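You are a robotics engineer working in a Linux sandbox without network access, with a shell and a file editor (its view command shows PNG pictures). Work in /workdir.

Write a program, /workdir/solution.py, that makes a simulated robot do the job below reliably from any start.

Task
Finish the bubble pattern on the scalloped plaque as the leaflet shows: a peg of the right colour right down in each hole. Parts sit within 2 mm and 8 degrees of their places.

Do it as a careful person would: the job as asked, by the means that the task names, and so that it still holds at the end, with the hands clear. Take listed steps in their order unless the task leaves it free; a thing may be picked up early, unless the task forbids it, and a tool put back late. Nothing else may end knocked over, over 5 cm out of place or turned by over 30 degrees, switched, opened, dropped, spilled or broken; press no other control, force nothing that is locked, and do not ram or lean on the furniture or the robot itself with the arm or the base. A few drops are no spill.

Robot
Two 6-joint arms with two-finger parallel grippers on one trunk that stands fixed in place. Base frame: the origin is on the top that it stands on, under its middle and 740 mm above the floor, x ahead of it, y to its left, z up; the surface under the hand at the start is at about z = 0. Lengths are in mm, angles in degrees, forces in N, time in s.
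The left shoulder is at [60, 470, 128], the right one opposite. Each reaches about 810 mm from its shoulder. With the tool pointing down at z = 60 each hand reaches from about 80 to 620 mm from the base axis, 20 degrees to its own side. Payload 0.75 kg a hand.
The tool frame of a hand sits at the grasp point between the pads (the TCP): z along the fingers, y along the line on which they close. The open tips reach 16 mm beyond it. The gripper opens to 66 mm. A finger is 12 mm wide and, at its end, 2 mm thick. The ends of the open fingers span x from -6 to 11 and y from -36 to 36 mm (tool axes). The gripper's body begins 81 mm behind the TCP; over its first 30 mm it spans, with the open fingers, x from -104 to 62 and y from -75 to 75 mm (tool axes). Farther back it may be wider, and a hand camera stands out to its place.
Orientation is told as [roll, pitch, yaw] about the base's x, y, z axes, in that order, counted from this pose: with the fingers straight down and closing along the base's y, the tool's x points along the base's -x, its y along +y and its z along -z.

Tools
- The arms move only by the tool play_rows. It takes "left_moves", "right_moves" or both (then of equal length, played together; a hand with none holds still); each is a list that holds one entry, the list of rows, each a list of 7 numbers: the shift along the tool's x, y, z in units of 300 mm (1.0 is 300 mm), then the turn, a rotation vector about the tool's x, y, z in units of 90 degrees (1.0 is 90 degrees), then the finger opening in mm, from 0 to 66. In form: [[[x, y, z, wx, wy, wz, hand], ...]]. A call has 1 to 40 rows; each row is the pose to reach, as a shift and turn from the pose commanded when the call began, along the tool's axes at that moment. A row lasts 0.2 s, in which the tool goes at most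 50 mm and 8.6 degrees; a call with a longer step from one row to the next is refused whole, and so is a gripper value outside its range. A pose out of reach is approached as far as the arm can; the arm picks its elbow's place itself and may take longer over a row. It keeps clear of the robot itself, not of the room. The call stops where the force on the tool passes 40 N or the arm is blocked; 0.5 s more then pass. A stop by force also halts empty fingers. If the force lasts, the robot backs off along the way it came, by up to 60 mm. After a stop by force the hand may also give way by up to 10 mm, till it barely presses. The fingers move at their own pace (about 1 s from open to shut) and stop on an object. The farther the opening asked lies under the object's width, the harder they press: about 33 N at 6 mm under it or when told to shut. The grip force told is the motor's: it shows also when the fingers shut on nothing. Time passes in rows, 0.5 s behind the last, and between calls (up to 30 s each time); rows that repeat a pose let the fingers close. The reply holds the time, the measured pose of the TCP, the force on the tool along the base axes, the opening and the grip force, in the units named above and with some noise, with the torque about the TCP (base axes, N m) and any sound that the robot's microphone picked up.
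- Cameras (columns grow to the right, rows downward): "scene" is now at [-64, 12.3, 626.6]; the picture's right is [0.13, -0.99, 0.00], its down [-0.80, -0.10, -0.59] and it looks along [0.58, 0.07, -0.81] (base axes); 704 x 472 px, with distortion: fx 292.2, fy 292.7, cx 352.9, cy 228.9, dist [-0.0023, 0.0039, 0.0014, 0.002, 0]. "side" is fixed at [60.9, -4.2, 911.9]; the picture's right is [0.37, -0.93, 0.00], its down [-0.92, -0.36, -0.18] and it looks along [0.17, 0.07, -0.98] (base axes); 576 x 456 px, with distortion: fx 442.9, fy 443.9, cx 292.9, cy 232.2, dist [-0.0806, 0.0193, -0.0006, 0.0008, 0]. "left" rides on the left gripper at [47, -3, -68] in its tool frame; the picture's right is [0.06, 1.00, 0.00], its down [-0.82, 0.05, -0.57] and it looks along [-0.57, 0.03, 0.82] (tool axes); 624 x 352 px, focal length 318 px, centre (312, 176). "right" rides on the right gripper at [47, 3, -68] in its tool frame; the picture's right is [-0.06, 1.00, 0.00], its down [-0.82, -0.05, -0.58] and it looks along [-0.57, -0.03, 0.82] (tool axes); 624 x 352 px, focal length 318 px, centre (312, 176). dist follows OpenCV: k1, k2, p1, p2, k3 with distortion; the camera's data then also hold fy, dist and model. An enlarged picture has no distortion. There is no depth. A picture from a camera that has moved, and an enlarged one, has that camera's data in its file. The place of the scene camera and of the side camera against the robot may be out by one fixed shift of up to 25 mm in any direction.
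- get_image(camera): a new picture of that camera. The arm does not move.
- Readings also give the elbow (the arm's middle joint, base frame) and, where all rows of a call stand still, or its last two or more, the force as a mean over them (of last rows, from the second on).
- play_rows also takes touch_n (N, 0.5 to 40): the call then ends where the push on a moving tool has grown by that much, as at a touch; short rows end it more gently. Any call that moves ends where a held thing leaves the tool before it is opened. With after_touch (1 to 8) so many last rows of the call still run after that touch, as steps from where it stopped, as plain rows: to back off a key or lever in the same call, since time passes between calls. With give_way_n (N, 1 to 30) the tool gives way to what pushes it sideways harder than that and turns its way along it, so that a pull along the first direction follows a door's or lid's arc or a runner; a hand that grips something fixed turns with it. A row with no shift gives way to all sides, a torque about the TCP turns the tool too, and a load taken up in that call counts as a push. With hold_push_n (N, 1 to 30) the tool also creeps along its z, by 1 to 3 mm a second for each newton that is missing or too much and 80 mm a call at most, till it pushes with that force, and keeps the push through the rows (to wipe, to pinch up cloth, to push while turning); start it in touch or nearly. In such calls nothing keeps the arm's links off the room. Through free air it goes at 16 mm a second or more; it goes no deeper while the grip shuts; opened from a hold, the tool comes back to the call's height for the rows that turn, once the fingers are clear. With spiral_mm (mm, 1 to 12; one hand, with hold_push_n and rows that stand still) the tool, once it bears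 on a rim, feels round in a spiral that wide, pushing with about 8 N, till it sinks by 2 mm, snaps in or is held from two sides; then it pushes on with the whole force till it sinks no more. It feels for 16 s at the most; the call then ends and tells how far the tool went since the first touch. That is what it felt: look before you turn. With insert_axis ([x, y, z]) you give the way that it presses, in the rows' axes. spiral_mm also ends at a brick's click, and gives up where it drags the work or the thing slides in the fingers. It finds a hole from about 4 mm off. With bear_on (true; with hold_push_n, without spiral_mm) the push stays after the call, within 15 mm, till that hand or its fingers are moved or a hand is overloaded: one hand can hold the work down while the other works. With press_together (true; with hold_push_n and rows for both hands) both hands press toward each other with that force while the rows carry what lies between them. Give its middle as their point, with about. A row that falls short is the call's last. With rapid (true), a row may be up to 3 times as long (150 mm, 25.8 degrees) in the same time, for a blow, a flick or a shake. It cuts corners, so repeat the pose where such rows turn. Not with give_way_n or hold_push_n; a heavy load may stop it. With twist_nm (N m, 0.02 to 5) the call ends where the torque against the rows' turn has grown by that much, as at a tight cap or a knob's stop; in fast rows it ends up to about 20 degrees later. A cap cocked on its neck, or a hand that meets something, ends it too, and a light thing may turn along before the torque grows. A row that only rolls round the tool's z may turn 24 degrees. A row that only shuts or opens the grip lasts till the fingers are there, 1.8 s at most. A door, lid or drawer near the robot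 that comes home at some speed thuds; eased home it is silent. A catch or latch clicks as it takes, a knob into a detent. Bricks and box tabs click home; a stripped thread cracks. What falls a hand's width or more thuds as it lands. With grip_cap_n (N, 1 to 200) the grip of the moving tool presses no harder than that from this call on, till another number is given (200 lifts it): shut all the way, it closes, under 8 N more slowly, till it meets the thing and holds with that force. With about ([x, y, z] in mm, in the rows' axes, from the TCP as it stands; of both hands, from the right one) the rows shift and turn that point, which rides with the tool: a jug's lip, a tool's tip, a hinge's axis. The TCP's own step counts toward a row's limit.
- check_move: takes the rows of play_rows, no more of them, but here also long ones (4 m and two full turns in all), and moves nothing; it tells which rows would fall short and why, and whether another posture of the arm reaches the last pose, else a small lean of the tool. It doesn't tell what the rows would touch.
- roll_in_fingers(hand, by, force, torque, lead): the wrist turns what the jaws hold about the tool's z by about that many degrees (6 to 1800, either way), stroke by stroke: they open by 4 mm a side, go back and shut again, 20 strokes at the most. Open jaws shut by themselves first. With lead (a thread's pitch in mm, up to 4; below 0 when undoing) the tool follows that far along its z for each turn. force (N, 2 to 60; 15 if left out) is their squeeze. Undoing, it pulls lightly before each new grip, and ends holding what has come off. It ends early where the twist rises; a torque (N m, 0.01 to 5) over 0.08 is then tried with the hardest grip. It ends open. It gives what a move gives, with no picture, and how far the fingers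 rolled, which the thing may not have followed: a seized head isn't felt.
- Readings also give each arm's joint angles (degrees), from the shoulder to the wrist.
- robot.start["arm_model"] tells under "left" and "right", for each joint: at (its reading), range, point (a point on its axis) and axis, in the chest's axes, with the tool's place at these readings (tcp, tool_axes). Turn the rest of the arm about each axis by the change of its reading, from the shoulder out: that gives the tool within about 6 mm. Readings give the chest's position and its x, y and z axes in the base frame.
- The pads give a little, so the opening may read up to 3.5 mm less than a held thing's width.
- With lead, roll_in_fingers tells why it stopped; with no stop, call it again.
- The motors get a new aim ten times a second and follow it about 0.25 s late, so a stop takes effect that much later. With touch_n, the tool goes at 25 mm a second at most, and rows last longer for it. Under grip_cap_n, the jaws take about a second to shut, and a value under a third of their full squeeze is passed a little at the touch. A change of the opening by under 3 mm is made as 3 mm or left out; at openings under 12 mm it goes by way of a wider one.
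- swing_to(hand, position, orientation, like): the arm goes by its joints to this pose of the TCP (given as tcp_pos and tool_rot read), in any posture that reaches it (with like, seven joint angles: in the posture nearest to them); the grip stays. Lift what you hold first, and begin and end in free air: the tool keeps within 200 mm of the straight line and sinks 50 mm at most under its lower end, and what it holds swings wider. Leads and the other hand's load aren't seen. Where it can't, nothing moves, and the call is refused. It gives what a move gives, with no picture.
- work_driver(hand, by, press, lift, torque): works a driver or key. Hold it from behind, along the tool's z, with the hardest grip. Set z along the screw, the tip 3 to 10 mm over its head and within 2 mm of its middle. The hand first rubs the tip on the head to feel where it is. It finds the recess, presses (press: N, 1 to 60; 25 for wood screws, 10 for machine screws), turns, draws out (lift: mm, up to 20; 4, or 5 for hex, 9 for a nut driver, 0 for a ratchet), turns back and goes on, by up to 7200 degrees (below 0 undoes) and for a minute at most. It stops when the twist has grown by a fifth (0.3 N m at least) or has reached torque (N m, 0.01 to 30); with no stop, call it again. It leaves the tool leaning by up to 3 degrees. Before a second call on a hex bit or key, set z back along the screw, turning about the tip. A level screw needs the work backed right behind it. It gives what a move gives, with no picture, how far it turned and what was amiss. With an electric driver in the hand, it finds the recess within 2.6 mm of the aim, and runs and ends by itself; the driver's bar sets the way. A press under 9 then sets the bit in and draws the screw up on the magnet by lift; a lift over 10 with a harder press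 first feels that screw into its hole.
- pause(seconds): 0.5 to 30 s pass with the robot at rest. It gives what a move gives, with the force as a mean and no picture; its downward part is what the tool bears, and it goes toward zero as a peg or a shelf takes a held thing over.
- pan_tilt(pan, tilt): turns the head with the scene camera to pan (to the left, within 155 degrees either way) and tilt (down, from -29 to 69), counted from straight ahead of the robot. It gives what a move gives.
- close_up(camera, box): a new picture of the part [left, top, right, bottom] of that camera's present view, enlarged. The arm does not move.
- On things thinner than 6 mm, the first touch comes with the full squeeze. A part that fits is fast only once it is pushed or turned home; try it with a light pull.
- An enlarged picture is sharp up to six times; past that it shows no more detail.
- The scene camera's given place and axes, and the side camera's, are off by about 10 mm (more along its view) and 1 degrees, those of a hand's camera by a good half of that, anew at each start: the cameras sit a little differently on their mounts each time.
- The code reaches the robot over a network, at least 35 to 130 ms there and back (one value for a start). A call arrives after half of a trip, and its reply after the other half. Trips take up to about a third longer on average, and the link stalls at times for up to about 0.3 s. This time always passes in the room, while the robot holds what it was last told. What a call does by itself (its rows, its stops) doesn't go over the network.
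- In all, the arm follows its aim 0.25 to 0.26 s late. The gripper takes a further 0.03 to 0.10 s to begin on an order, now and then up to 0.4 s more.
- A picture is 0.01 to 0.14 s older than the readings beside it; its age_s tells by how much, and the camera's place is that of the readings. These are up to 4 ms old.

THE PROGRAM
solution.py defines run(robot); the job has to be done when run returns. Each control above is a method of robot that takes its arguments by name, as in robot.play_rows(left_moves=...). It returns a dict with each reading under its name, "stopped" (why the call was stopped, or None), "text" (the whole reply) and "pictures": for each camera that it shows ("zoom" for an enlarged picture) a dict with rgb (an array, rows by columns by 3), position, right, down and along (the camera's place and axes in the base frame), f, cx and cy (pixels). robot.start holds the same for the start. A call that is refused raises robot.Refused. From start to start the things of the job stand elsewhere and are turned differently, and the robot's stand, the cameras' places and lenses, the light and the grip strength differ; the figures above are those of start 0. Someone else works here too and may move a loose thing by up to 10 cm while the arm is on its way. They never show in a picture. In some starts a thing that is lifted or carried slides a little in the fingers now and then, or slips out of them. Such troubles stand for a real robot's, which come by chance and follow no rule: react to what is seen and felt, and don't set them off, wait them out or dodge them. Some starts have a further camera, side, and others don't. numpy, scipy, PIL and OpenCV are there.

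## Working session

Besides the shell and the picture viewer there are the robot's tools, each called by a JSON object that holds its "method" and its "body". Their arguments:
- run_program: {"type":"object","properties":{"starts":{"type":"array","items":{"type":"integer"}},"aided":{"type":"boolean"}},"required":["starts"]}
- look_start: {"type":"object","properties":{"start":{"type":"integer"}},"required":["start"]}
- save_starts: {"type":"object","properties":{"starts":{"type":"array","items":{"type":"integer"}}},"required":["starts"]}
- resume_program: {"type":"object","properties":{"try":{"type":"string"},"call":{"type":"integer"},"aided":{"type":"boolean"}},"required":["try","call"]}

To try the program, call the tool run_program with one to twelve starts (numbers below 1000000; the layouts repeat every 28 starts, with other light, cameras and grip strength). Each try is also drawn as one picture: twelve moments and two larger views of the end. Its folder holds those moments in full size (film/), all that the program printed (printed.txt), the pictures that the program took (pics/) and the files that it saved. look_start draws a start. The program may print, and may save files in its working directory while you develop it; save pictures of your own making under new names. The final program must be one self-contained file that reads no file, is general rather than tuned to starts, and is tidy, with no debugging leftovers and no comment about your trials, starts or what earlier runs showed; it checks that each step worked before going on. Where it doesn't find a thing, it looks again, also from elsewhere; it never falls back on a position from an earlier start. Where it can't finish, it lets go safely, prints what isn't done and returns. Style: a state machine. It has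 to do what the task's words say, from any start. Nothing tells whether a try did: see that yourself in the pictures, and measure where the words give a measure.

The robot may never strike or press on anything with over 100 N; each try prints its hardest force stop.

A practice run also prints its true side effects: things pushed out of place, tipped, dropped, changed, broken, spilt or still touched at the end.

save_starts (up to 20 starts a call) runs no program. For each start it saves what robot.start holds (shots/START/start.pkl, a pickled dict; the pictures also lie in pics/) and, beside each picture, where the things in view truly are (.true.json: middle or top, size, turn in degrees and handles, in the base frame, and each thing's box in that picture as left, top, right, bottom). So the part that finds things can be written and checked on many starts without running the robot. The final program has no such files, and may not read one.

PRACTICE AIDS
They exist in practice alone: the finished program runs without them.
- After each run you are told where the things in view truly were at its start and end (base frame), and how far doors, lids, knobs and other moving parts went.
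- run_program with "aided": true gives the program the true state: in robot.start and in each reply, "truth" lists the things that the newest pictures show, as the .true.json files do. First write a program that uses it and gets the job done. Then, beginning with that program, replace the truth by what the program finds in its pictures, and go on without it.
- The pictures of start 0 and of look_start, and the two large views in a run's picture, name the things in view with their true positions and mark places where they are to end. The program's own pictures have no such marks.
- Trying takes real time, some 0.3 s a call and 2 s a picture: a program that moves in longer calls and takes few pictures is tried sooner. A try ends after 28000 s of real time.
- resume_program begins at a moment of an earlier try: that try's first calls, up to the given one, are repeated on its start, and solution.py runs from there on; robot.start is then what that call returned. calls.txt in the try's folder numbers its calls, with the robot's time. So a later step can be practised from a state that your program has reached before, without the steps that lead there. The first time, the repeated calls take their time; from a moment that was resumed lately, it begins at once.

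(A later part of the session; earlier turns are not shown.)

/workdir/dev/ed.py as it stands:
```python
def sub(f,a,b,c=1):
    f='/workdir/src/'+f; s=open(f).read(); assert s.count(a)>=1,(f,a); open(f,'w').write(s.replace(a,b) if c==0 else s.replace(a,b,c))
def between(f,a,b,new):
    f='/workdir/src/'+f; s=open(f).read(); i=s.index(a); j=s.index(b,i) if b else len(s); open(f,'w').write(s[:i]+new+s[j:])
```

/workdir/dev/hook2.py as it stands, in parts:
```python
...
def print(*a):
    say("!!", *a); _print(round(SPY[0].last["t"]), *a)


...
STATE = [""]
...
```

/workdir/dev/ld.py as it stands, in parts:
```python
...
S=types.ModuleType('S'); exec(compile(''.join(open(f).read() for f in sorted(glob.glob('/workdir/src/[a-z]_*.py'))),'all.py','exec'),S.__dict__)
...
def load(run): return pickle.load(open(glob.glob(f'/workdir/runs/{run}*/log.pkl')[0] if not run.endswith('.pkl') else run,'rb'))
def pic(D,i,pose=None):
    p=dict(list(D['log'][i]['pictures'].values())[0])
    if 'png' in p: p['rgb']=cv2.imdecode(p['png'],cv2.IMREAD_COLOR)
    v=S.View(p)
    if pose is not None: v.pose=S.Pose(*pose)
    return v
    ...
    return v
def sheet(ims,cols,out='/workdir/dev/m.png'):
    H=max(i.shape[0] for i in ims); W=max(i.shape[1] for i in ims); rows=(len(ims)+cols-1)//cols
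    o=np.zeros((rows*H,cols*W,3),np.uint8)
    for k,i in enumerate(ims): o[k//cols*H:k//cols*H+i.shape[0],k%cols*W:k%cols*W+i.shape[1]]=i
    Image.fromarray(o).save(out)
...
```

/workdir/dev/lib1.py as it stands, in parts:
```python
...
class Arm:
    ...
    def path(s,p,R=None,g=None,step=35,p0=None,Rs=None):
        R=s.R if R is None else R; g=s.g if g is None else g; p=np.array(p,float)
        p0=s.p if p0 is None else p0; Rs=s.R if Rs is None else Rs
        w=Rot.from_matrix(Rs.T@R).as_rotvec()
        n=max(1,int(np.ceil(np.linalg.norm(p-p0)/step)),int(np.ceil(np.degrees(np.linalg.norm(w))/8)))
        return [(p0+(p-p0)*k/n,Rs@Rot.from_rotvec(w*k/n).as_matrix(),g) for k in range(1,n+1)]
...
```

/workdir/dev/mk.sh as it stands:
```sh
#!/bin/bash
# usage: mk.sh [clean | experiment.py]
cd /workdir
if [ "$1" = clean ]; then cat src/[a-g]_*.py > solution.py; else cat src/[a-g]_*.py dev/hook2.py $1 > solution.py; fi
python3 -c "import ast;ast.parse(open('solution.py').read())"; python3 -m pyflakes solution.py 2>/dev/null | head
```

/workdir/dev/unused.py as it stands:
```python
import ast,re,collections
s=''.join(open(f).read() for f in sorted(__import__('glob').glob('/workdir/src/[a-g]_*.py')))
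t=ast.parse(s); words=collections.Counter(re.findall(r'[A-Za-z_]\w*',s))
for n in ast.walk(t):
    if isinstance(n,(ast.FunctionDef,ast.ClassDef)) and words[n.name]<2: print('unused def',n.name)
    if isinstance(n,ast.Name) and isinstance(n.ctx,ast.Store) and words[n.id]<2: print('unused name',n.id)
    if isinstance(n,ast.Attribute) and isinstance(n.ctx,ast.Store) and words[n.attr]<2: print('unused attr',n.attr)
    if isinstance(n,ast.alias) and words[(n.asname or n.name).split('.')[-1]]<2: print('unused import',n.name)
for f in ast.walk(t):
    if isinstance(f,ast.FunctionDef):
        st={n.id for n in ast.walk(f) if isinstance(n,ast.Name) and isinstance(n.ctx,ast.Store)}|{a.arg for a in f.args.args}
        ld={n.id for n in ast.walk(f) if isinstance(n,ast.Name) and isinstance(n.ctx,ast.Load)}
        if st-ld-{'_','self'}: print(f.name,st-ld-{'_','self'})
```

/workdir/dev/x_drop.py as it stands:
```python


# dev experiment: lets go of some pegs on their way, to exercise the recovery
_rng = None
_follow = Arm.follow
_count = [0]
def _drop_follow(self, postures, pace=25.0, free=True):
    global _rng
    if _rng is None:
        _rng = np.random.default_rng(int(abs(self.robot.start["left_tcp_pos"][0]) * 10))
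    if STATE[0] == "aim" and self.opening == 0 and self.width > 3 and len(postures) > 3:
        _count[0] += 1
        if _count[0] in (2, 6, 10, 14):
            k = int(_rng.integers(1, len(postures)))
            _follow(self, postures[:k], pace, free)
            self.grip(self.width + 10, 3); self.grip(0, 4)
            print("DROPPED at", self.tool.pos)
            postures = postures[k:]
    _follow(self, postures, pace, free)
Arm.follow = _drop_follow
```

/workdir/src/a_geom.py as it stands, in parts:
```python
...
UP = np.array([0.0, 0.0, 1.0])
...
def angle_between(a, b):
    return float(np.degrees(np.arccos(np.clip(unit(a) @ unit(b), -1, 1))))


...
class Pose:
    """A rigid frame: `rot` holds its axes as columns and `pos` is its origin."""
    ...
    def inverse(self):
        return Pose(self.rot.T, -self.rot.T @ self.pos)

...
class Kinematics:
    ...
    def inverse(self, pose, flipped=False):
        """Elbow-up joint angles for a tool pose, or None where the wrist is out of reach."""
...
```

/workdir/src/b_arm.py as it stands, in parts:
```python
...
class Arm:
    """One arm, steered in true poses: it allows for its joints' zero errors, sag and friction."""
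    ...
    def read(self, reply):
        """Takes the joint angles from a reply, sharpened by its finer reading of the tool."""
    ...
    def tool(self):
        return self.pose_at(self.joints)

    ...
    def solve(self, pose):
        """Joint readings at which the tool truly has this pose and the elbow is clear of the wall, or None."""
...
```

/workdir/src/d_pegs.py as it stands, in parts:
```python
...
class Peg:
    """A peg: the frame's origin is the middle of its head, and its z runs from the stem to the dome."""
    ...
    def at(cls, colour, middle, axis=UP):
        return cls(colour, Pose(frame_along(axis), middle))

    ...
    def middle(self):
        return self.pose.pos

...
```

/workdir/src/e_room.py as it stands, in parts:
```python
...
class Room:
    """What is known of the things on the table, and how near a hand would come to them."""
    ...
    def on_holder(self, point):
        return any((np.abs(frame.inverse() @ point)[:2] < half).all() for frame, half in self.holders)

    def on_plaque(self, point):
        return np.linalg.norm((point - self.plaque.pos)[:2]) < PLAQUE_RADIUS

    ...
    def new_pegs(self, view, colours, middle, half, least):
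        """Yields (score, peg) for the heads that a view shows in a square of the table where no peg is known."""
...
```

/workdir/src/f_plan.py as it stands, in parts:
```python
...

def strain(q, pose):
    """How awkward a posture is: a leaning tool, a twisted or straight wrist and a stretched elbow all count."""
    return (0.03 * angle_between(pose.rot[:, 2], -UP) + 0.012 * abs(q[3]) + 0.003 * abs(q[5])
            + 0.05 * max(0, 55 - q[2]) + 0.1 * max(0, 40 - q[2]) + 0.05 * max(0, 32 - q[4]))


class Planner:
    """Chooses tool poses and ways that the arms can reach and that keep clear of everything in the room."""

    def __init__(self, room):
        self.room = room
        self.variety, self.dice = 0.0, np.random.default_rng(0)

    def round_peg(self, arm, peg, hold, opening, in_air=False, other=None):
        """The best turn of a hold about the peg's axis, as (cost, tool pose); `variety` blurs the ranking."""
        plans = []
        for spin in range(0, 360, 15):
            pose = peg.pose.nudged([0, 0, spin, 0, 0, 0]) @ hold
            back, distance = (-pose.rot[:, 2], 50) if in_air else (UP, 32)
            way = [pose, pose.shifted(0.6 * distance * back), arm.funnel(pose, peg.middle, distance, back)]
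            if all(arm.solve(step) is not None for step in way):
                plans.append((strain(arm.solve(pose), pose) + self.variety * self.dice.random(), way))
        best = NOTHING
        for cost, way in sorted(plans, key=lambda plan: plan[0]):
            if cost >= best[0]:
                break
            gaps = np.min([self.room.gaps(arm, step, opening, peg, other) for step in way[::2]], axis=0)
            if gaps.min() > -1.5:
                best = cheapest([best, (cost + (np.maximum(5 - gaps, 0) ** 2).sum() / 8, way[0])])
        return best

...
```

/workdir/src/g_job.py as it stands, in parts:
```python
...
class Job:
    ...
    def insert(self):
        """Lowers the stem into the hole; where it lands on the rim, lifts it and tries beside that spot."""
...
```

```bash
cd /workdir; cat > /tmp/e4.py <<'E'
import sys; sys.path.insert(0,'/workdir/dev')
from ed import *
between('f_plan.py','def strain(','class Planner','''def strain(arm, pose):
    """How awkward a pose is: a leaning tool, a twisted or straight wrist, a stretched elbow, a joint near its end."""
    q = arm.solve(pose)
    return (0.03 * angle_between(pose.rot[:, 2], -UP) + 0.012 * abs(q[3]) + 0.003 * abs(q[5])
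            + 0.05 * max(0, 55 - q[2]) + 0.1 * max(0, 40 - q[2]) + 0.05 * max(0, 32 - q[4])
            + 0.15 * max(0, 8 - np.minimum(q - arm.low, arm.high - q).min()))


''')
sub('f_plan.py','strain(arm.solve(pose), pose)','strain(arm, pose)')
E
python3 /tmp/e4.py; python3 - <<'E'
import sys; sys.path.insert(0,'/workdir/dev')
from ld import *
D=load('029_start161')
class Rb: start=D['start']
a=S.Arm(Rb,'right'); print(a.low,a.high)
for i in (114,115): 
    if 'right_tcp_pos' in D['log'][i]: a.read(D['log'][i]); print(i,a.joints,a.tool.pos)
D=load('029_start178')
n=[n for n in D['notes'] if n['tag']=='plaque' and n['at']>705][0]
v=pic(D,n['view'][0]); err=v.told.inverse()@S.Pose(*n['view'][1])
idn=[m for m in D['notes'] if m['tag']=='identify'][-1]
R=S.Room(); R.plaque=S.Pose(*idn['plaque']); R.holders=[(S.Pose(*f),h) for f,h in idn['holders']]; R.filled=set(range(13))-{10}; R.leaflet=S.Pose(np.eye(3),[450,101,0])
R.loose=[S.Peg.at('yellow',np.array(p,float)) for p in((332,-172,23),(219,279,23))]
import itertools
tiles=[m for side in(1,-1) for m in itertools.product((0,280,560),(130*side,410*side))]
calls=[i for i in range(714,733) if D['log'][i]['call']=='close_up' and D['log'][i-1]['call']!='pan_tilt'][:12]
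for i,m in zip(calls,tiles):
    v=pic(D,i); v.pose=v.told@err
    print(i,m,[(round(float(s),2),p.middle[:2].round().tolist()) for s,p in R.new_pegs(v,['pink'],m,140,0.36)])
E
```

```text
[-172.  -60.   18. -150.   14. -172.] [172.  67. 155. 150. 123. 172.]
114 [  64.08    2.5   100.52   -4.79   38.92 -127.59] [282.8  -35.57 200.8 ]
716 (0, 130) [(0.38, [20.0, -9.0])]
717 (0, 410) [(0.54, [130.0, 537.0]), (0.46, [74.0, 482.0]), (0.44, [-13.0, 444.0]), (0.43, [-116.0, 434.0]), (0.43, [100.0, 481.0]), (0.42, [-39.0, 434.0]), (0.38, [117.0, 446.0]), (0.36, [100.0, 522.0]), (0.36, [99.0, 503.0])]
718 (280, 130) []
719 (280, 410) [(0.39, [154.0, 488.0]), (0.36, [162.0, 520.0])]
720 (560, 130) []
721 (560, 410) [(0.47, [483.0, 395.0]), (0.39, [444.0, 431.0])]
724 (0, -130) []
725 (0, -410) []
726 (280, -130) [(0.44, [339.0, -22.0])]
727 (280, -410) []
728 (560, -130) []
729 (560, -410) [(0.41, [495.0, -501.0]), (0.38, [441.0, -523.0]), (0.37, [432.0, -550.0])]
```

```bash
cd /workdir; cat > dev/x_faint.py <<'E'


# dev experiment: the survey is made blind to loose pink pegs on the table, so that the search has to find them
_new_pegs = Room.new_pegs
def _np(self, view, colours, middle, half, least):
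    for score, peg in _new_pegs(self, view, colours, middle, half, least):
        if STATE[0] != "survey" or peg.colour not in ("pink", "blue") or self.on_holder(peg.middle) or self.on_plaque(peg.middle):
            yield score, peg
Room.new_pegs = _np
E
cat dev/x_drop.py dev/x_faint.py > /tmp/x.py; dev/mk.sh /tmp/x.py; python3 -c "import solution"; python3 dev/unused.py | grep -v 'unused def'
```

```text
(no output)
```

{"method": "run_program", "body": {"starts": [178,191,196], "aided": true}}

```text
start 178: the program ran to its end; ended at 1406 s after 750 calls; force stops 0; side effects: none; picture: runs/030_start178/film.png
truly, at the start (base frame, mm): scalloped plaque middle [300.0, 81.0, 9.0], turned -85.0 degrees; blue bubble peg middle [224.0, 327.0, 20.0], turned -88.0 degrees; blue bubble peg middle [106.0, -178.0, 12.0], turned -179.0 degrees; blue bubble peg middle [314.0, 284.0, 20.0], turned -88.0 degrees; red bubble peg middle [268.0, 328.0, 19.0], turned -88.0 degrees; red bubble peg middle [339.0, -129.0, 19.0], turned -91.0 degrees; red bubble peg middle [358.0, 285.0, 19.0], turned -88.0 degrees; red bubble peg middle [294.0, -174.0, 19.0], turned -91.0 degrees; green bubble peg middle [270.0, 282.0, 20.0], turned -88.0 degrees; green bubble peg middle [251.0, -127.0, 20.0], turned -91.0 degrees; green bubble peg middle [383.0, -130.0, 20.0], turned -91.0 degrees; pink bubble peg middle [356.0, 331.0, 21.0], turned -88.0 degrees; pink bubble peg middle [342.0, -76.0, 13.0], turned 10.0 degrees; pink bubble peg middle [312.0, 330.0, 21.0], turned -88.0 degrees; yellow bubble peg middle [338.0, -175.0, 20.0], turned -91.0 degrees; drop holder middle [316.0, -151.0, 9.0], turned -91.0 degrees
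truly, at the end (base frame, mm): scalloped plaque middle [201.0, 93.0, 9.0], turned -84.0 degrees; blue bubble peg middle [267.0, 125.0, 17.0], turned 170.0 degrees; blue bubble peg middle [266.0, 56.0, 17.0], turned -126.0 degrees; blue bubble peg middle [248.0, 91.0, 17.0], turned -170.0 degrees; red bubble peg middle [216.0, 113.0, 16.0], turned -131.0 degrees; red bubble peg middle [214.0, 74.0, 16.0], turned -6.0 degrees; red bubble peg middle [236.0, 146.0, 16.0], turned -114.0 degrees; red bubble peg middle [231.0, 40.0, 16.0], turned -74.0 degrees; green bubble peg middle [176.0, 95.0, 17.0], turned -60.0 degrees; green bubble peg middle [187.0, 43.0, 17.0], turned -86.0 degrees; green bubble peg middle [191.0, 145.0, 17.0], turned -68.0 degrees; pink bubble peg middle [147.0, 140.0, 18.0], turned -142.0 degrees; pink bubble peg middle [145.0, 46.0, 18.0], turned 109.0 degrees; pink bubble peg middle [139.0, 94.0, 18.0], turned -109.0 degrees; drop holder middle [288.0, 308.0, 9.0], turned -87.0 degrees; yellow bubble peg middle [223.0, 282.0, 20.0], turned -87.0 degrees
86 CALIBRATE: the plaque was moved
248 DROPPED at [270.5 123.8  75.3]
250 AIM: the blue peg has slipped
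298 PICK: the right hand has not got hold of the blue peg
393 PICK: the left hand does not get down round the blue peg
590 DROPPED at [318.3 -60.2  77.8]
593 AIM: the red peg has slipped
763 DROPPED at [193.8 147.1  77.1]
764 AIM: the green peg has slipped
1020 DROPPED at [300.2 303.   78.2]
1024 AIM: the pink peg has slipped
1403 Done: every hole has its peg.
pecks 13 inspect 3 cpu 111 pics 313

start 191: the program ran to its end; ended at 993 s after 570 calls; force stops 0; side effects: none; picture: runs/030_start191/film.png
truly, at the start (base frame, mm): scalloped plaque middle [234.0, 69.0, 9.0], turned -85.0 degrees; blue bubble peg middle [120.0, 293.0, 20.0], turned -98.0 degrees; blue bubble peg middle [75.0, -125.0, 12.0], turned -130.0 degrees; blue bubble peg middle [201.0, 236.0, 20.0], turned -98.0 degrees; red bubble peg middle [164.0, 287.0, 19.0], turned -98.0 degrees; red bubble peg middle [262.0, -122.0, 19.0], turned -90.0 degrees; red bubble peg middle [245.0, 230.0, 19.0], turned -98.0 degrees; red bubble peg middle [218.0, -168.0, 19.0], turned -90.0 degrees; green bubble peg middle [158.0, 242.0, 20.0], turned -98.0 degrees; green bubble peg middle [174.0, -122.0, 20.0], turned -90.0 degrees; green bubble peg middle [306.0, -122.0, 20.0], turned -90.0 degrees; pink bubble peg middle [251.0, 275.0, 21.0], turned -98.0 degrees; pink bubble peg middle [227.0, -78.0, 13.0], turned -136.0 degrees; pink bubble peg middle [208.0, 281.0, 21.0], turned -98.0 degrees; plaque leaflet middle [488.0, -7.0, 133.0], turned -86.0 degrees; yellow bubble peg middle [262.0, -168.0, 20.0], turned -90.0 degrees
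truly, at the end (base frame, mm): scalloped plaque middle [234.0, 69.0, 9.0], turned -85.0 degrees; blue bubble peg middle [281.0, 67.0, 17.0], turned -106.0 degrees; blue bubble peg middle [298.0, 32.0, 17.0], turned 128.0 degrees; blue bubble peg middle [300.0, 100.0, 17.0], turned -43.0 degrees; red bubble peg middle [249.0, 89.0, 16.0], turned -98.0 degrees; red bubble peg middle [269.0, 122.0, 16.0], turned 124.0 degrees; red bubble peg middle [247.0, 51.0, 16.0], turned -102.0 degrees; red bubble peg middle [263.0, 15.0, 16.0], turned -95.0 degrees; green bubble peg middle [224.0, 121.0, 17.0], turned 66.0 degrees; green bubble peg middle [219.0, 19.0, 17.0], turned -87.0 degrees; green bubble peg middle [209.0, 71.0, 17.0], turned -75.0 degrees; pink bubble peg middle [171.0, 71.0, 18.0], turned -133.0 degrees; pink bubble peg middle [177.0, 24.0, 18.0], turned -142.0 degrees; pink bubble peg middle [180.0, 117.0, 18.0], turned -54.0 degrees; drop holder middle [182.0, 260.0, 9.0], turned -98.0 degrees; yellow bubble peg middle [262.0, -168.0, 20.0], turned -90.0 degrees
166 DROPPED at [121.5 288.5  78.2]
170 AIM: the blue peg has slipped
352 DROPPED at [267.3 -83.9  77.3]
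355 AIM: the red peg has slipped
602 DROPPED at [176.  202.9  77.5]
605 AIM: the green peg has slipped
646 PICK: the left hand has not got hold of the green peg
832 DROPPED at [197.  147.2  77.4]
834 AIM: the pink peg has slipped
990 Done: every hole has its peg.
pecks 13 inspect 1 cpu 66 pics 235

start 196: the program ran to its end; ended at 1161 s after 629 calls; force stops 0; side effects: none; picture: runs/030_start196/film.png
truly, at the start (base frame, mm): scalloped plaque middle [313.0, 67.0, 9.0], turned -82.0 degrees; blue bubble peg middle [236.0, 277.0, 20.0], turned -70.0 degrees; blue bubble peg middle [97.0, -141.0, 12.0], turned -123.0 degrees; blue bubble peg middle [334.0, 264.0, 20.0], turned -70.0 degrees; red bubble peg middle [277.0, 292.0, 19.0], turned -70.0 degrees; red bubble peg middle [314.0, -119.0, 19.0], turned -78.0 degrees; red bubble peg middle [375.0, 278.0, 19.0], turned -70.0 degrees; red bubble peg middle [280.0, -173.0, 19.0], turned -78.0 degrees; green bubble peg middle [292.0, 249.0, 20.0], turned -70.0 degrees; green bubble peg middle [228.0, -137.0, 20.0], turned -78.0 degrees; green bubble peg middle [357.0, -110.0, 20.0], turned -78.0 degrees; pink bubble peg middle [360.0, 322.0, 21.0], turned -70.0 degrees; pink bubble peg middle [253.0, -57.0, 13.0], turned -62.0 degrees; pink bubble peg middle [318.0, 307.0, 21.0], turned -70.0 degrees; yellow bubble peg middle [323.0, -164.0, 20.0], turned -78.0 degrees; drop holder middle [297.0, -146.0, 9.0], turned -78.0 degrees
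truly, at the end (base frame, mm): scalloped plaque middle [313.0, 67.0, 9.0], turned -82.0 degrees; blue bubble peg middle [360.0, 66.0, 17.0], turned 132.0 degrees; blue bubble peg middle [379.0, 33.0, 17.0], turned 174.0 degrees; blue bubble peg middle [377.0, 101.0, 17.0], turned -41.0 degrees; red bubble peg middle [327.0, 87.0, 16.0], turned -92.0 degrees; red bubble peg middle [345.0, 15.0, 16.0], turned -164.0 degrees; red bubble peg middle [345.0, 121.0, 16.0], turned -82.0 degrees; red bubble peg middle [327.0, 48.0, 16.0], turned -101.0 degrees; green bubble peg middle [300.0, 118.0, 17.0], turned -95.0 degrees; green bubble peg middle [301.0, 16.0, 17.0], turned -86.0 degrees; green bubble peg middle [288.0, 66.0, 17.0], turned -115.0 degrees; pink bubble peg middle [256.0, 111.0, 18.0], turned -109.0 degrees; pink bubble peg middle [259.0, 17.0, 18.0], turned -35.0 degrees; pink bubble peg middle [251.0, 63.0, 18.0], turned -100.0 degrees; drop holder middle [305.0, 278.0, 9.0], turned -70.0 degrees; yellow bubble peg middle [250.0, 234.0, 20.0], turned -70.0 degrees
159 DROPPED at [275.1 213.1  77.9]
162 AIM: the blue peg has slipped
435 DROPPED at [330.3 -13.1  76.7]
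437 AIM: the red peg has slipped
602 DROPPED at [291.3 244.6  79.6]
605 AIM: the green peg has slipped
865 DROPPED at [321.9  12.2  76.8]
867 AIM: the green peg has slipped
1158 Done: every hole has its peg.
pecks 14 inspect 3 cpu 85 pics 258
```

```bash
cd /workdir; dev/mk.sh clean; python3 -c "import solution; print('ok')"; grep -n 'open(\|pickle\|truth\|import ' solution.py; grep -n '#' solution.py; wc -l solution.py; cp -r src dev/src_031; md5sum solution.py
```

```text
ok
8:import copy
9:import enum
10:import functools
11:import heapq
12:import itertools
14:import cv2
15:import numpy as np
16:from scipy import ndimage
17:from scipy.optimize import least_squares
18:from scipy.spatial.distance import cdist
19:from scipy.spatial.transform import Rotation
21:# ---------------------------------------------------------------- geometry
189:# ---------------------------------------------------------------- arms
388:# ---------------------------------------------------------------- the plaque
561:# ---------------------------------------------------------------- pegs
856:# ---------------------------------------------------------------- the room
1070:# ---------------------------------------------------------------- planning
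1253:# ---------------------------------------------------------------- the job
1292:    # ---- getting ready
1346:    # ---- finding pegs
1467:    # ---- taking pegs
1568:    # ---- setting pegs
1671:    # ---- setbacks and the end
1708 solution.py
628b8af8cb9f666c7cce38498a824247  solution.py
```

{"method": "run_program", "body": {"starts": [1008,1011,1014,1017,1020,1022,1025,1028,1029,1035]}}

```text
start 1008: the program ran to its end; ended at 718 s after 383 calls; force stops 0; side effects: none; picture: runs/031_start1008/film.png
truly, at the start (base frame, mm): scalloped plaque middle [313.0, 67.0, 9.0], turned -82.0 degrees; blue bubble peg middle [236.0, 277.0, 20.0], turned -70.0 degrees; blue bubble peg middle [97.0, -141.0, 12.0], turned -123.0 degrees; blue bubble peg middle [334.0, 264.0, 20.0], turned -70.0 degrees; red bubble peg middle [277.0, 292.0, 19.0], turned -70.0 degrees; red bubble peg middle [314.0, -119.0, 19.0], turned -78.0 degrees; red bubble peg middle [375.0, 278.0, 19.0], turned -70.0 degrees; red bubble peg middle [280.0, -173.0, 19.0], turned -78.0 degrees; green bubble peg middle [292.0, 249.0, 20.0], turned -70.0 degrees; green bubble peg middle [228.0, -137.0, 20.0], turned -78.0 degrees; green bubble peg middle [357.0, -110.0, 20.0], turned -78.0 degrees; pink bubble peg middle [360.0, 322.0, 21.0], turned -70.0 degrees; pink bubble peg middle [253.0, -57.0, 13.0], turned -62.0 degrees; pink bubble peg middle [318.0, 307.0, 21.0], turned -70.0 degrees; yellow bubble peg middle [323.0, -164.0, 20.0], turned -78.0 degrees; drop holder middle [297.0, -146.0, 9.0], turned -78.0 degrees
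truly, at the end (base frame, mm): scalloped plaque middle [313.0, 67.0, 9.0], turned -82.0 degrees; blue bubble peg middle [378.0, 101.0, 17.0], turned -2.0 degrees; blue bubble peg middle [379.0, 33.0, 17.0], turned 149.0 degrees; blue bubble peg middle [360.0, 67.0, 17.0], turned -100.0 degrees; red bubble peg middle [327.0, 87.0, 16.0], turned -89.0 degrees; red bubble peg middle [327.0, 49.0, 16.0], turned -78.0 degrees; red bubble peg middle [346.0, 121.0, 16.0], turned -90.0 degrees; red bubble peg middle [346.0, 14.0, 16.0], turned -70.0 degrees; green bubble peg middle [300.0, 118.0, 17.0], turned -90.0 degrees; green bubble peg middle [301.0, 15.0, 17.0], turned -71.0 degrees; green bubble peg middle [288.0, 66.0, 17.0], turned -74.0 degrees; pink bubble peg middle [250.0, 64.0, 18.0], turned -100.0 degrees; pink bubble peg middle [257.0, 110.0, 18.0], turned -95.0 degrees; pink bubble peg middle [259.0, 17.0, 18.0], turned -161.0 degrees; drop holder middle [305.0, 278.0, 9.0], turned -70.0 degrees; yellow bubble peg middle [251.0, 234.0, 20.0], turned -70.0 degrees
Done: every hole has its peg.

start 1011: the program ran to its end; ended at 751 s after 415 calls; force stops 0; side effects: none; picture: runs/031_start1011/film.png
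truly, at the start (base frame, mm): scalloped plaque middle [206.0, -28.0, 9.0], turned -104.0 degrees; blue bubble peg middle [170.0, 222.0, 20.0], turned -84.0 degrees; blue bubble peg middle [123.0, -280.0, 12.0], turned 26.0 degrees; blue bubble peg middle [262.0, 186.0, 20.0], turned -84.0 degrees; red bubble peg middle [213.0, 227.0, 19.0], turned -84.0 degrees; red bubble peg middle [262.0, -222.0, 19.0], turned -90.0 degrees; red bubble peg middle [306.0, 191.0, 19.0], turned -84.0 degrees; red bubble peg middle [218.0, -268.0, 19.0], turned -90.0 degrees; green bubble peg middle [218.0, 181.0, 20.0], turned -84.0 degrees; green bubble peg middle [174.0, -222.0, 20.0], turned -90.0 degrees; green bubble peg middle [306.0, -222.0, 20.0], turned -90.0 degrees; pink bubble peg middle [301.0, 236.0, 21.0], turned -84.0 degrees; pink bubble peg middle [225.0, -161.0, 13.0], turned -64.0 degrees; pink bubble peg middle [257.0, 232.0, 21.0], turned -84.0 degrees; plaque leaflet middle [471.0, -97.0, 133.0], turned -87.0 degrees; drop holder middle [238.0, 207.0, 9.0], turned -84.0 degrees
truly, at the end (base frame, mm): scalloped plaque middle [206.0, -28.0, 9.0], turned -104.0 degrees; blue bubble peg middle [279.0, -21.0, 17.0], turned -39.0 degrees; blue bubble peg middle [255.0, -85.0, 17.0], turned 80.0 degrees; blue bubble peg middle [251.0, -46.0, 17.0], turned -100.0 degrees; red bubble peg middle [257.0, 10.0, 16.0], turned -87.0 degrees; red bubble peg middle [212.0, -50.0, 16.0], turned -71.0 degrees; red bubble peg middle [227.0, -14.0, 16.0], turned -106.0 degrees; red bubble peg middle [217.0, -88.0, 16.0], turned -75.0 degrees; green bubble peg middle [214.0, 24.0, 17.0], turned -94.0 degrees; green bubble peg middle [176.0, -71.0, 17.0], turned -82.0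 degrees; green bubble peg middle [184.0, -18.0, 17.0], turned -66.0 degrees; pink bubble peg middle [171.0, 34.0, 18.0], turned -108.0 degrees; pink bubble peg middle [138.0, -54.0, 18.0], turned 178.0 degrees; pink bubble peg middle [147.0, -7.0, 18.0], turned -110.0 degrees; yellow bubble peg middle [262.0, -267.0, 20.0], turned -90.0 degrees; drop holder middle [240.0, -244.0, 9.0], turned -90.0 degrees
Done: every hole has its peg.

start 1014: the program ran to its end; ended at 691 s after 397 calls; force stops 0; side effects: none; picture: runs/031_start1014/film.png
truly, at the start (base frame, mm): scalloped plaque middle [186.0, -91.0, 9.0], turned -103.0 degrees; blue bubble peg middle [16.0, 150.0, 20.0], turned -90.0 degrees; blue bubble peg middle [-40.0, -176.0, 12.0], turned 175.0 degrees; blue bubble peg middle [104.0, 104.0, 20.0], turned -90.0 degrees; red bubble peg middle [60.0, 150.0, 19.0], turned -90.0 degrees; red bubble peg middle [228.0, -303.0, 19.0], turned -53.0 degrees; red bubble peg middle [148.0, 105.0, 19.0], turned -90.0 degrees; red bubble peg middle [220.0, -366.0, 19.0], turned -53.0 degrees; green bubble peg middle [60.0, 104.0, 20.0], turned -90.0 degrees; green bubble peg middle [157.0, -355.0, 20.0], turned -53.0 degrees; green bubble peg middle [263.0, -276.0, 20.0], turned -53.0 degrees; pink bubble peg middle [148.0, 151.0, 21.0], turned -90.0 degrees; pink bubble peg middle [193.0, -329.0, 21.0], turned -53.0 degrees; pink bubble peg middle [104.0, 150.0, 21.0], turned -90.0 degrees; yellow bubble peg middle [255.0, -339.0, 20.0], turned -53.0 degrees; drop holder middle [224.0, -334.0, 9.0], turned -53.0 degrees
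truly, at the end (base frame, mm): scalloped plaque middle [186.0, -90.0, 9.0], turned -103.0 degrees; blue bubble peg middle [230.0, -107.0, 17.0], turned -71.0 degrees; blue bubble peg middle [236.0, -146.0, 17.0], turned 171.0 degrees; blue bubble peg middle [259.0, -81.0, 17.0], turned -37.0 degrees; red bubble peg middle [206.0, -77.0, 16.0], turned -75.0 degrees; red bubble peg middle [198.0, -151.0, 16.0], turned -33.0 degrees; red bubble peg middle [236.0, -52.0, 16.0], turned -88.0 degrees; red bubble peg middle [192.0, -112.0, 16.0], turned -4.0 degrees; green bubble peg middle [193.0, -38.0, 17.0], turned -85.0 degrees; green bubble peg middle [156.0, -134.0, 17.0], turned -20.0 degrees; green bubble peg middle [163.0, -81.0, 17.0], turned -15.0 degrees; pink bubble peg middle [127.0, -70.0, 18.0], turned -30.0 degrees; pink bubble peg middle [118.0, -117.0, 18.0], turned -39.0 degrees; pink bubble peg middle [150.0, -29.0, 18.0], turned -81.0 degrees; yellow bubble peg middle [255.0, -339.0, 20.0], turned -53.0 degrees; drop holder middle [223.0, -334.0, 9.0], turned -53.0 degrees
PICK: the left hand does not get down round the pink peg
Done: every hole has its peg.

start 1017: the program ran to its end; ended at 636 s after 377 calls; force stops 0; side effects: none; picture: runs/031_start1017/film.png
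truly, at the start (base frame, mm): scalloped plaque middle [215.0, -13.0, 9.0], turned -93.0 degrees; blue bubble peg middle [180.0, 188.0, 20.0], turned -66.0 degrees; blue bubble peg middle [19.0, -162.0, 12.0], turned 171.0 degrees; blue bubble peg middle [279.0, 181.0, 20.0], turned -66.0 degrees; red bubble peg middle [220.0, 205.0, 19.0], turned -66.0 degrees; red bubble peg middle [289.0, -226.0, 19.0], turned -115.0 degrees; red bubble peg middle [319.0, 198.0, 19.0], turned -66.0 degrees; red bubble peg middle [229.0, -249.0, 19.0], turned -115.0 degrees; green bubble peg middle [239.0, 163.0, 20.0], turned -66.0 degrees; green bubble peg middle [209.0, -189.0, 20.0], turned -115.0 degrees; green bubble peg middle [329.0, -245.0, 20.0], turned -115.0 degrees; pink bubble peg middle [301.0, 241.0, 21.0], turned -66.0 degrees; pink bubble peg middle [249.0, -208.0, 21.0], turned -115.0 degrees; pink bubble peg middle [261.0, 223.0, 21.0], turned -66.0 degrees; plaque leaflet middle [495.0, -10.0, 133.0], turned -84.0 degrees; drop holder middle [259.0, -238.0, 9.0], turned -115.0 degrees
truly, at the end (base frame, mm): scalloped plaque middle [215.0, -13.0, 9.0], turned -93.0 degrees; blue bubble peg middle [285.0, 8.0, 17.0], turned -2.0 degrees; blue bubble peg middle [274.0, -59.0, 17.0], turned -170.0 degrees; blue bubble peg middle [262.0, -23.0, 17.0], turned -80.0 degrees; red bubble peg middle [258.0, 33.0, 16.0], turned -73.0 degrees; red bubble peg middle [225.0, -33.0, 16.0], turned -93.0 degrees; red bubble peg middle [233.0, 4.0, 16.0], turned -103.0 degrees; red bubble peg middle [236.0, -71.0, 16.0], turned -103.0 degrees; green bubble peg middle [213.0, 40.0, 17.0], turned -90.0 degrees; green bubble peg middle [193.0, -61.0, 17.0], turned -102.0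 degrees; green bubble peg middle [191.0, -8.0, 17.0], turned -85.0 degrees; pink bubble peg middle [153.0, -3.0, 18.0], turned -101.0 degrees; pink bubble peg middle [153.0, -50.0, 18.0], turned -110.0 degrees; pink bubble peg middle [169.0, 41.0, 18.0], turned -84.0 degrees; yellow bubble peg middle [270.0, -267.0, 20.0], turned -115.0 degrees; drop holder middle [259.0, -237.0, 9.0], turned -115.0 degrees
Done: every hole has its peg.

start 1020: the program ran to its end; ended at 764 s after 402 calls; force stops 0; side effects: none; picture: runs/031_start1020/film.png
truly, at the start (base frame, mm): scalloped plaque middle [217.0, -51.0, 9.0], turned -88.0 degrees; blue bubble peg middle [86.0, 210.0, 20.0], turned -85.0 degrees; blue bubble peg middle [-6.0, -337.0, 12.0], turned 133.0 degrees; blue bubble peg middle [177.0, 173.0, 20.0], turned -85.0 degrees; red bubble peg middle [129.0, 214.0, 19.0], turned -85.0 degrees; red bubble peg middle [229.0, -209.0, 19.0], turned -94.0 degrees; red bubble peg middle [221.0, 177.0, 19.0], turned -85.0 degrees; red bubble peg middle [182.0, -252.0, 19.0], turned -94.0 degrees; green bubble peg middle [77.0, -15.0, 12.0], turned -143.0 degrees; green bubble peg middle [141.0, -204.0, 20.0], turned -94.0 degrees; green bubble peg middle [273.0, -212.0, 20.0], turned -94.0 degrees; pink bubble peg middle [217.0, 222.0, 21.0], turned -85.0 degrees; pink bubble peg middle [185.0, -206.0, 21.0], turned -94.0 degrees; pink bubble peg middle [173.0, 218.0, 21.0], turned -85.0 degrees; plaque leaflet middle [456.0, -15.0, 133.0], turned -91.0 degrees; yellow bubble peg middle [226.0, -255.0, 20.0], turned -94.0 degrees
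truly, at the end (base frame, mm): scalloped plaque middle [217.0, -51.0, 9.0], turned -88.0 degrees; blue bubble peg middle [264.0, -56.0, 17.0], turned -76.0 degrees; blue bubble peg middle [279.0, -91.0, 17.0], turned 36.0 degrees; blue bubble peg middle [285.0, -24.0, 17.0], turned -12.0 degrees; red bubble peg middle [256.0, -1.0, 16.0], turned -75.0 degrees; red bubble peg middle [229.0, -70.0, 16.0], turned -89.0 degrees; red bubble peg middle [233.0, -32.0, 16.0], turned -107.0 degrees; red bubble peg middle [244.0, -106.0, 16.0], turned -80.0 degrees; green bubble peg middle [193.0, -48.0, 17.0], turned -56.0 degrees; green bubble peg middle [199.0, -101.0, 17.0], turned -94.0 degrees; green bubble peg middle [210.0, 2.0, 17.0], turned -66.0 degrees; pink bubble peg middle [155.0, -47.0, 18.0], turned -97.0 degrees; pink bubble peg middle [158.0, -93.0, 18.0], turned -99.0 degrees; pink bubble peg middle [166.0, -1.0, 18.0], turned -90.0 degrees; yellow bubble peg middle [225.0, -254.0, 20.0], turned -94.0 degrees; drop holder middle [204.0, -230.0, 9.0], turned -94.0 degrees
MEASURE: no blue peg is at [ -13. -337.]
Done: every hole has its peg.

start 1022: the program ran to its end; ended at 816 s after 483 calls; force stops 0; side effects: none; picture: runs/031_start1022/film.png
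truly, at the start (base frame, mm): scalloped plaque middle [266.0, -86.0, 9.0], turned -89.0 degrees; blue bubble peg middle [206.0, 160.0, 20.0], turned -69.0 degrees; blue bubble peg middle [176.0, -401.0, 12.0], turned -65.0 degrees; blue bubble peg middle [304.0, 149.0, 20.0], turned -69.0 degrees; red bubble peg middle [247.0, 176.0, 19.0], turned -69.0 degrees; red bubble peg middle [311.0, -276.0, 19.0], turned -87.0 degrees; red bubble peg middle [345.0, 165.0, 19.0], turned -69.0 degrees; red bubble peg middle [270.0, -324.0, 19.0], turned -87.0 degrees; green bubble peg middle [258.0, 53.0, 12.0], turned 83.0 degrees; green bubble peg middle [223.0, -280.0, 20.0], turned -87.0 degrees; green bubble peg middle [355.0, -274.0, 20.0], turned -87.0 degrees; pink bubble peg middle [329.0, 208.0, 21.0], turned -69.0 degrees; pink bubble peg middle [265.0, -222.0, 13.0], turned 1.0 degrees; pink bubble peg middle [288.0, 192.0, 21.0], turned -69.0 degrees; drop holder middle [275.0, 163.0, 9.0], turned -69.0 degrees; yellow bubble peg middle [314.0, -322.0, 20.0], turned -87.0 degrees
truly, at the end (base frame, mm): scalloped plaque middle [266.0, -86.0, 9.0], turned -89.0 degrees; blue bubble peg middle [314.0, -92.0, 17.0], turned -78.0 degrees; blue bubble peg middle [329.0, -128.0, 17.0], turned -14.0 degrees; blue bubble peg middle [335.0, -60.0, 17.0], turned -65.0 degrees; red bubble peg middle [283.0, -67.0, 16.0], turned -78.0 degrees; red bubble peg middle [278.0, -106.0, 16.0], turned -63.0 degrees; red bubble peg middle [306.0, -36.0, 16.0], turned -88.0 degrees; red bubble peg middle [292.0, -142.0, 16.0], turned -66.0 degrees; green bubble peg middle [260.0, -33.0, 17.0], turned 79.0 degrees; green bubble peg middle [242.0, -83.0, 17.0], turned -66.0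 degrees; green bubble peg middle [249.0, -135.0, 17.0], turned -54.0 degrees; pink bubble peg middle [217.0, -35.0, 18.0], turned -94.0 degrees; pink bubble peg middle [207.0, -128.0, 18.0], turned 13.0 degrees; pink bubble peg middle [204.0, -80.0, 18.0], turned -86.0 degrees; yellow bubble peg middle [314.0, -322.0, 20.0], turned -88.0 degrees; drop holder middle [291.0, -300.0, 9.0], turned -87.0 degrees
PICK: the blue peg is no longer there
PICK: the right hand has not got hold of the blue peg
Done: every hole has its peg.

start 1025: the program ran to its end; ended at 864 s after 461 calls; force stops 0; side effects: none; picture: runs/031_start1025/film.png
truly, at the start (base frame, mm): scalloped plaque middle [301.0, 59.0, 9.0], turned -89.0 degrees; blue bubble peg middle [132.0, 258.0, 20.0], turned -70.0 degrees; blue bubble peg middle [231.0, -242.0, 12.0], turned -37.0 degrees; blue bubble peg middle [230.0, 245.0, 20.0], turned -70.0 degrees; red bubble peg middle [173.0, 273.0, 19.0], turned -70.0 degrees; red bubble peg middle [312.0, -122.0, 19.0], turned -90.0 degrees; red bubble peg middle [272.0, 260.0, 19.0], turned -70.0 degrees; red bubble peg middle [268.0, -168.0, 19.0], turned -90.0 degrees; green bubble peg middle [189.0, 230.0, 20.0], turned -70.0 degrees; green bubble peg middle [224.0, -122.0, 20.0], turned -90.0 degrees; green bubble peg middle [356.0, -122.0, 20.0], turned -90.0 degrees; pink bubble peg middle [256.0, 303.0, 21.0], turned -70.0 degrees; pink bubble peg middle [159.0, -4.0, 13.0], turned -85.0 degrees; pink bubble peg middle [215.0, 288.0, 21.0], turned -70.0 degrees; drop holder middle [290.0, -145.0, 9.0], turned -90.0 degrees; yellow bubble peg middle [312.0, -168.0, 20.0], turned -90.0 degrees
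truly, at the end (base frame, mm): scalloped plaque middle [301.0, 59.0, 9.0], turned -89.0 degrees; blue bubble peg middle [370.0, 84.0, 17.0], turned 7.0 degrees; blue bubble peg middle [362.0, 17.0, 17.0], turned 10.0 degrees; blue bubble peg middle [348.0, 53.0, 17.0], turned -82.0 degrees; red bubble peg middle [341.0, 109.0, 16.0], turned -67.0 degrees; red bubble peg middle [312.0, 39.0, 16.0], turned -88.0 degrees; red bubble peg middle [318.0, 78.0, 16.0], turned -80.0 degrees; red bubble peg middle [326.0, 3.0, 16.0], turned -87.0 degrees; green bubble peg middle [296.0, 112.0, 17.0], turned -63.0 degrees; green bubble peg middle [282.0, 10.0, 17.0], turned -94.0 degrees; green bubble peg middle [277.0, 62.0, 17.0], turned 4.0 degrees; pink bubble peg middle [239.0, 65.0, 18.0], turned -101.0 degrees; pink bubble peg middle [242.0, 18.0, 18.0], turned -96.0 degrees; pink bubble peg middle [251.0, 111.0, 18.0], turned -83.0 degrees; drop holder middle [202.0, 259.0, 9.0], turned -70.0 degrees; yellow bubble peg middle [313.0, -167.0, 20.0], turned -90.0 degrees
MEASURE: no blue peg is at [ 238. -244.]
Done: every hole has its peg.

start 1028: the program ran to its end; ended at 784 s after 421 calls; force stops 0; side effects: none; picture: runs/031_start1028/film.png
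truly, at the start (base frame, mm): scalloped plaque middle [270.0, -42.0, 9.0], turned -87.0 degrees; blue bubble peg middle [300.0, 252.0, 20.0], turned -116.0 degrees; blue bubble peg middle [156.0, -389.0, 12.0], turned -117.0 degrees; blue bubble peg middle [359.0, 172.0, 20.0], turned -116.0 degrees; red bubble peg middle [340.0, 232.0, 19.0], turned -116.0 degrees; red bubble peg middle [411.0, -72.0, 11.0], turned -37.0 degrees; red bubble peg middle [398.0, 152.0, 19.0], turned -116.0 degrees; red bubble peg middle [273.0, -294.0, 19.0], turned -88.0 degrees; green bubble peg middle [214.0, 119.0, 12.0], turned 106.0 degrees; green bubble peg middle [228.0, -249.0, 20.0], turned -88.0 degrees; green bubble peg middle [360.0, -245.0, 20.0], turned -88.0 degrees; pink bubble peg middle [419.0, 194.0, 21.0], turned -116.0 degrees; pink bubble peg middle [173.0, -187.0, 13.0], turned -106.0 degrees; pink bubble peg middle [379.0, 213.0, 21.0], turned -116.0 degrees; drop holder middle [349.0, 202.0, 9.0], turned -116.0 degrees; yellow bubble peg middle [280.0, 210.0, 20.0], turned -116.0 degrees
truly, at the end (base frame, mm): scalloped plaque middle [270.0, -42.0, 9.0], turned -87.0 degrees; blue bubble peg middle [317.0, -46.0, 17.0], turned -141.0 degrees; blue bubble peg middle [333.0, -82.0, 17.0], turned -67.0 degrees; blue bubble peg middle [338.0, -13.0, 17.0], turned -80.0 degrees; red bubble peg middle [308.0, 9.0, 16.0], turned -135.0 degrees; red bubble peg middle [282.0, -61.0, 16.0], turned -110.0 degrees; red bubble peg middle [286.0, -22.0, 16.0], turned -132.0 degrees; red bubble peg middle [297.0, -97.0, 16.0], turned -62.0 degrees; green bubble peg middle [262.0, 11.0, 17.0], turned 109.0 degrees; green bubble peg middle [253.0, -91.0, 17.0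], turned -73.0 degrees; green bubble peg middle [245.0, -39.0, 17.0], turned -65.0 degrees; pink bubble peg middle [207.0, -38.0, 18.0], turned -155.0 degrees; pink bubble peg middle [211.0, -85.0, 18.0], turned -113.0 degrees; pink bubble peg middle [218.0, 7.0, 18.0], turned -159.0 degrees; yellow bubble peg middle [318.0, -292.0, 20.0], turned -88.0 degrees; drop holder middle [295.0, -270.0, 9.0], turned -88.0 degrees
PICK: the blue peg is no longer there
Done: every hole has its peg.

start 1029: the program ran to its end; ended at 733 s after 402 calls; force stops 0; side effects: none; picture: runs/031_start1029/film.png
truly, at the start (base frame, mm): scalloped plaque middle [234.0, 64.0, 9.0], turned -83.0 degrees; blue bubble peg middle [266.0, 311.0, 20.0], turned -103.0 degrees; blue bubble peg middle [86.0, -273.0, 12.0], turned -103.0 degrees; blue bubble peg middle [342.0, 246.0, 20.0], turned -103.0 degrees; red bubble peg middle [309.0, 301.0, 19.0], turned -103.0 degrees; red bubble peg middle [139.0, -142.0, 19.0], turned -67.0 degrees; red bubble peg middle [384.0, 236.0, 19.0], turned -103.0 degrees; red bubble peg middle [117.0, -201.0, 19.0], turned -67.0 degrees; green bubble peg middle [299.0, 257.0, 20.0], turned -103.0 degrees; green bubble peg middle [58.0, -177.0, 20.0], turned -67.0 degrees; green bubble peg middle [179.0, -124.0, 20.0], turned -67.0 degrees; pink bubble peg middle [395.0, 281.0, 21.0], turned -103.0 degrees; pink bubble peg middle [98.0, -159.0, 21.0], turned -67.0 degrees; pink bubble peg middle [352.0, 291.0, 21.0], turned -103.0 degrees; plaque leaflet middle [488.0, -38.0, 133.0], turned -90.0 degrees; drop holder middle [325.0, 274.0, 9.0], turned -103.0 degrees
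truly, at the end (base frame, mm): scalloped plaque middle [234.0, 64.0, 9.0], turned -83.0 degrees; blue bubble peg middle [300.0, 96.0, 17.0], turned -71.0 degrees; blue bubble peg middle [300.0, 28.0, 17.0], turned -148.0 degrees; blue bubble peg middle [282.0, 63.0, 17.0], turned -131.0 degrees; red bubble peg middle [249.0, 85.0, 16.0], turned -137.0 degrees; red bubble peg middle [247.0, 46.0, 16.0], turned -61.0 degrees; red bubble peg middle [269.0, 117.0, 16.0], turned -165.0 degrees; red bubble peg middle [265.0, 11.0, 16.0], turned -25.0 degrees; green bubble peg middle [224.0, 116.0, 17.0], turned -125.0 degrees; green bubble peg middle [221.0, 14.0, 17.0], turned -79.0 degrees; green bubble peg middle [210.0, 66.0, 17.0], turned -56.0 degrees; pink bubble peg middle [179.0, 110.0, 18.0], turned -129.0 degrees; pink bubble peg middle [179.0, 17.0, 18.0], turned -69.0 degrees; pink bubble peg middle [172.0, 64.0, 18.0], turned -145.0 degrees; drop holder middle [325.0, 274.0, 9.0], turned -103.0 degrees; yellow bubble peg middle [256.0, 267.0, 20.0], turned -103.0 degrees
INSPECT: the right arm has no free way to [143. -56. 109.]
Done: every hole has its peg.

start 1035: the program ran to its end; ended at 749 s after 389 calls; force stops 0; side effects: none; picture: runs/031_start1035/film.png
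truly, at the start (base frame, mm): scalloped plaque middle [225.0, -40.0, 9.0], turned -92.0 degrees; blue bubble peg middle [133.0, 235.0, 20.0], turned -114.0 degrees; blue bubble peg middle [98.0, -210.0, 12.0], turned -18.0 degrees; blue bubble peg middle [196.0, 157.0, 20.0], turned -114.0 degrees; red bubble peg middle [174.0, 217.0, 19.0], turned -114.0 degrees; red bubble peg middle [262.0, -222.0, 19.0], turned -90.0 degrees; red bubble peg middle [236.0, 140.0, 19.0], turned -114.0 degrees; red bubble peg middle [218.0, -268.0, 19.0], turned -90.0 degrees; green bubble peg middle [155.0, 175.0, 20.0], turned -114.0 degrees; green bubble peg middle [174.0, -222.0, 20.0], turned -90.0 degrees; green bubble peg middle [352.0, -239.0, 11.0], turned 96.0 degrees; pink bubble peg middle [254.0, 182.0, 21.0], turned -114.0 degrees; pink bubble peg middle [292.0, -185.0, 13.0], turned -82.0 degrees; pink bubble peg middle [214.0, 200.0, 21.0], turned -114.0 degrees; plaque leaflet middle [471.0, 54.0, 133.0], turned -85.0 degrees; drop holder middle [185.0, 187.0, 9.0], turned -114.0 degrees
truly, at the end (base frame, mm): scalloped plaque middle [225.0, -40.0, 9.0], turned -92.0 degrees; blue bubble peg middle [272.0, -48.0, 17.0], turned -121.0 degrees; blue bubble peg middle [285.0, -84.0, 17.0], turned 29.0 degrees; blue bubble peg middle [295.0, -18.0, 17.0], turned 174.0 degrees; red bubble peg middle [267.0, 8.0, 16.0], turned -117.0 degrees; red bubble peg middle [248.0, -97.0, 16.0], turned -88.0 degrees; red bubble peg middle [242.0, -22.0, 16.0], turned -120.0 degrees; red bubble peg middle [236.0, -60.0, 16.0], turned -82.0 degrees; green bubble peg middle [222.0, 13.0, 17.0], turned -109.0 degrees; green bubble peg middle [204.0, -88.0, 17.0], turned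 -84.0 degrees; green bubble peg middle [201.0, -36.0, 17.0], turned 7.0 degrees; pink bubble peg middle [163.0, -32.0, 18.0], turned -125.0 degrees; pink bubble peg middle [164.0, -79.0, 18.0], turned -130.0 degrees; pink bubble peg middle [177.0, 14.0, 18.0], turned -130.0 degrees; yellow bubble peg middle [262.0, -268.0, 20.0], turned -90.0 degrees; drop holder middle [240.0, -245.0, 9.0], turned -90.0 degrees
Done: every hole has its peg.
```

```bash
cd /workdir; md5sum solution.py; wc -l solution.py; ls runs | tail -12; ls runs/031_start1029 runs/031_start1029/film
```

```text
628b8af8cb9f666c7cce38498a824247  solution.py
1708 solution.py
030_start191
030_start196
031_start1008
031_start1011
031_start1014
031_start1017
031_start1020
031_start1022
031_start1025
031_start1028
031_start1029
031_start1035
runs/031_start1029:
calls.txt
film
film.png
pics
printed.txt
solution.py

runs/031_start1029/film:
00_0s.png
01_34s.png
02_69s.png
03_103s.png
04_134s.png
05_179s.png
06_243s.png
07_313s.png
08_390s.png
09_490s.png
10_610s.png
11_733s.png
```

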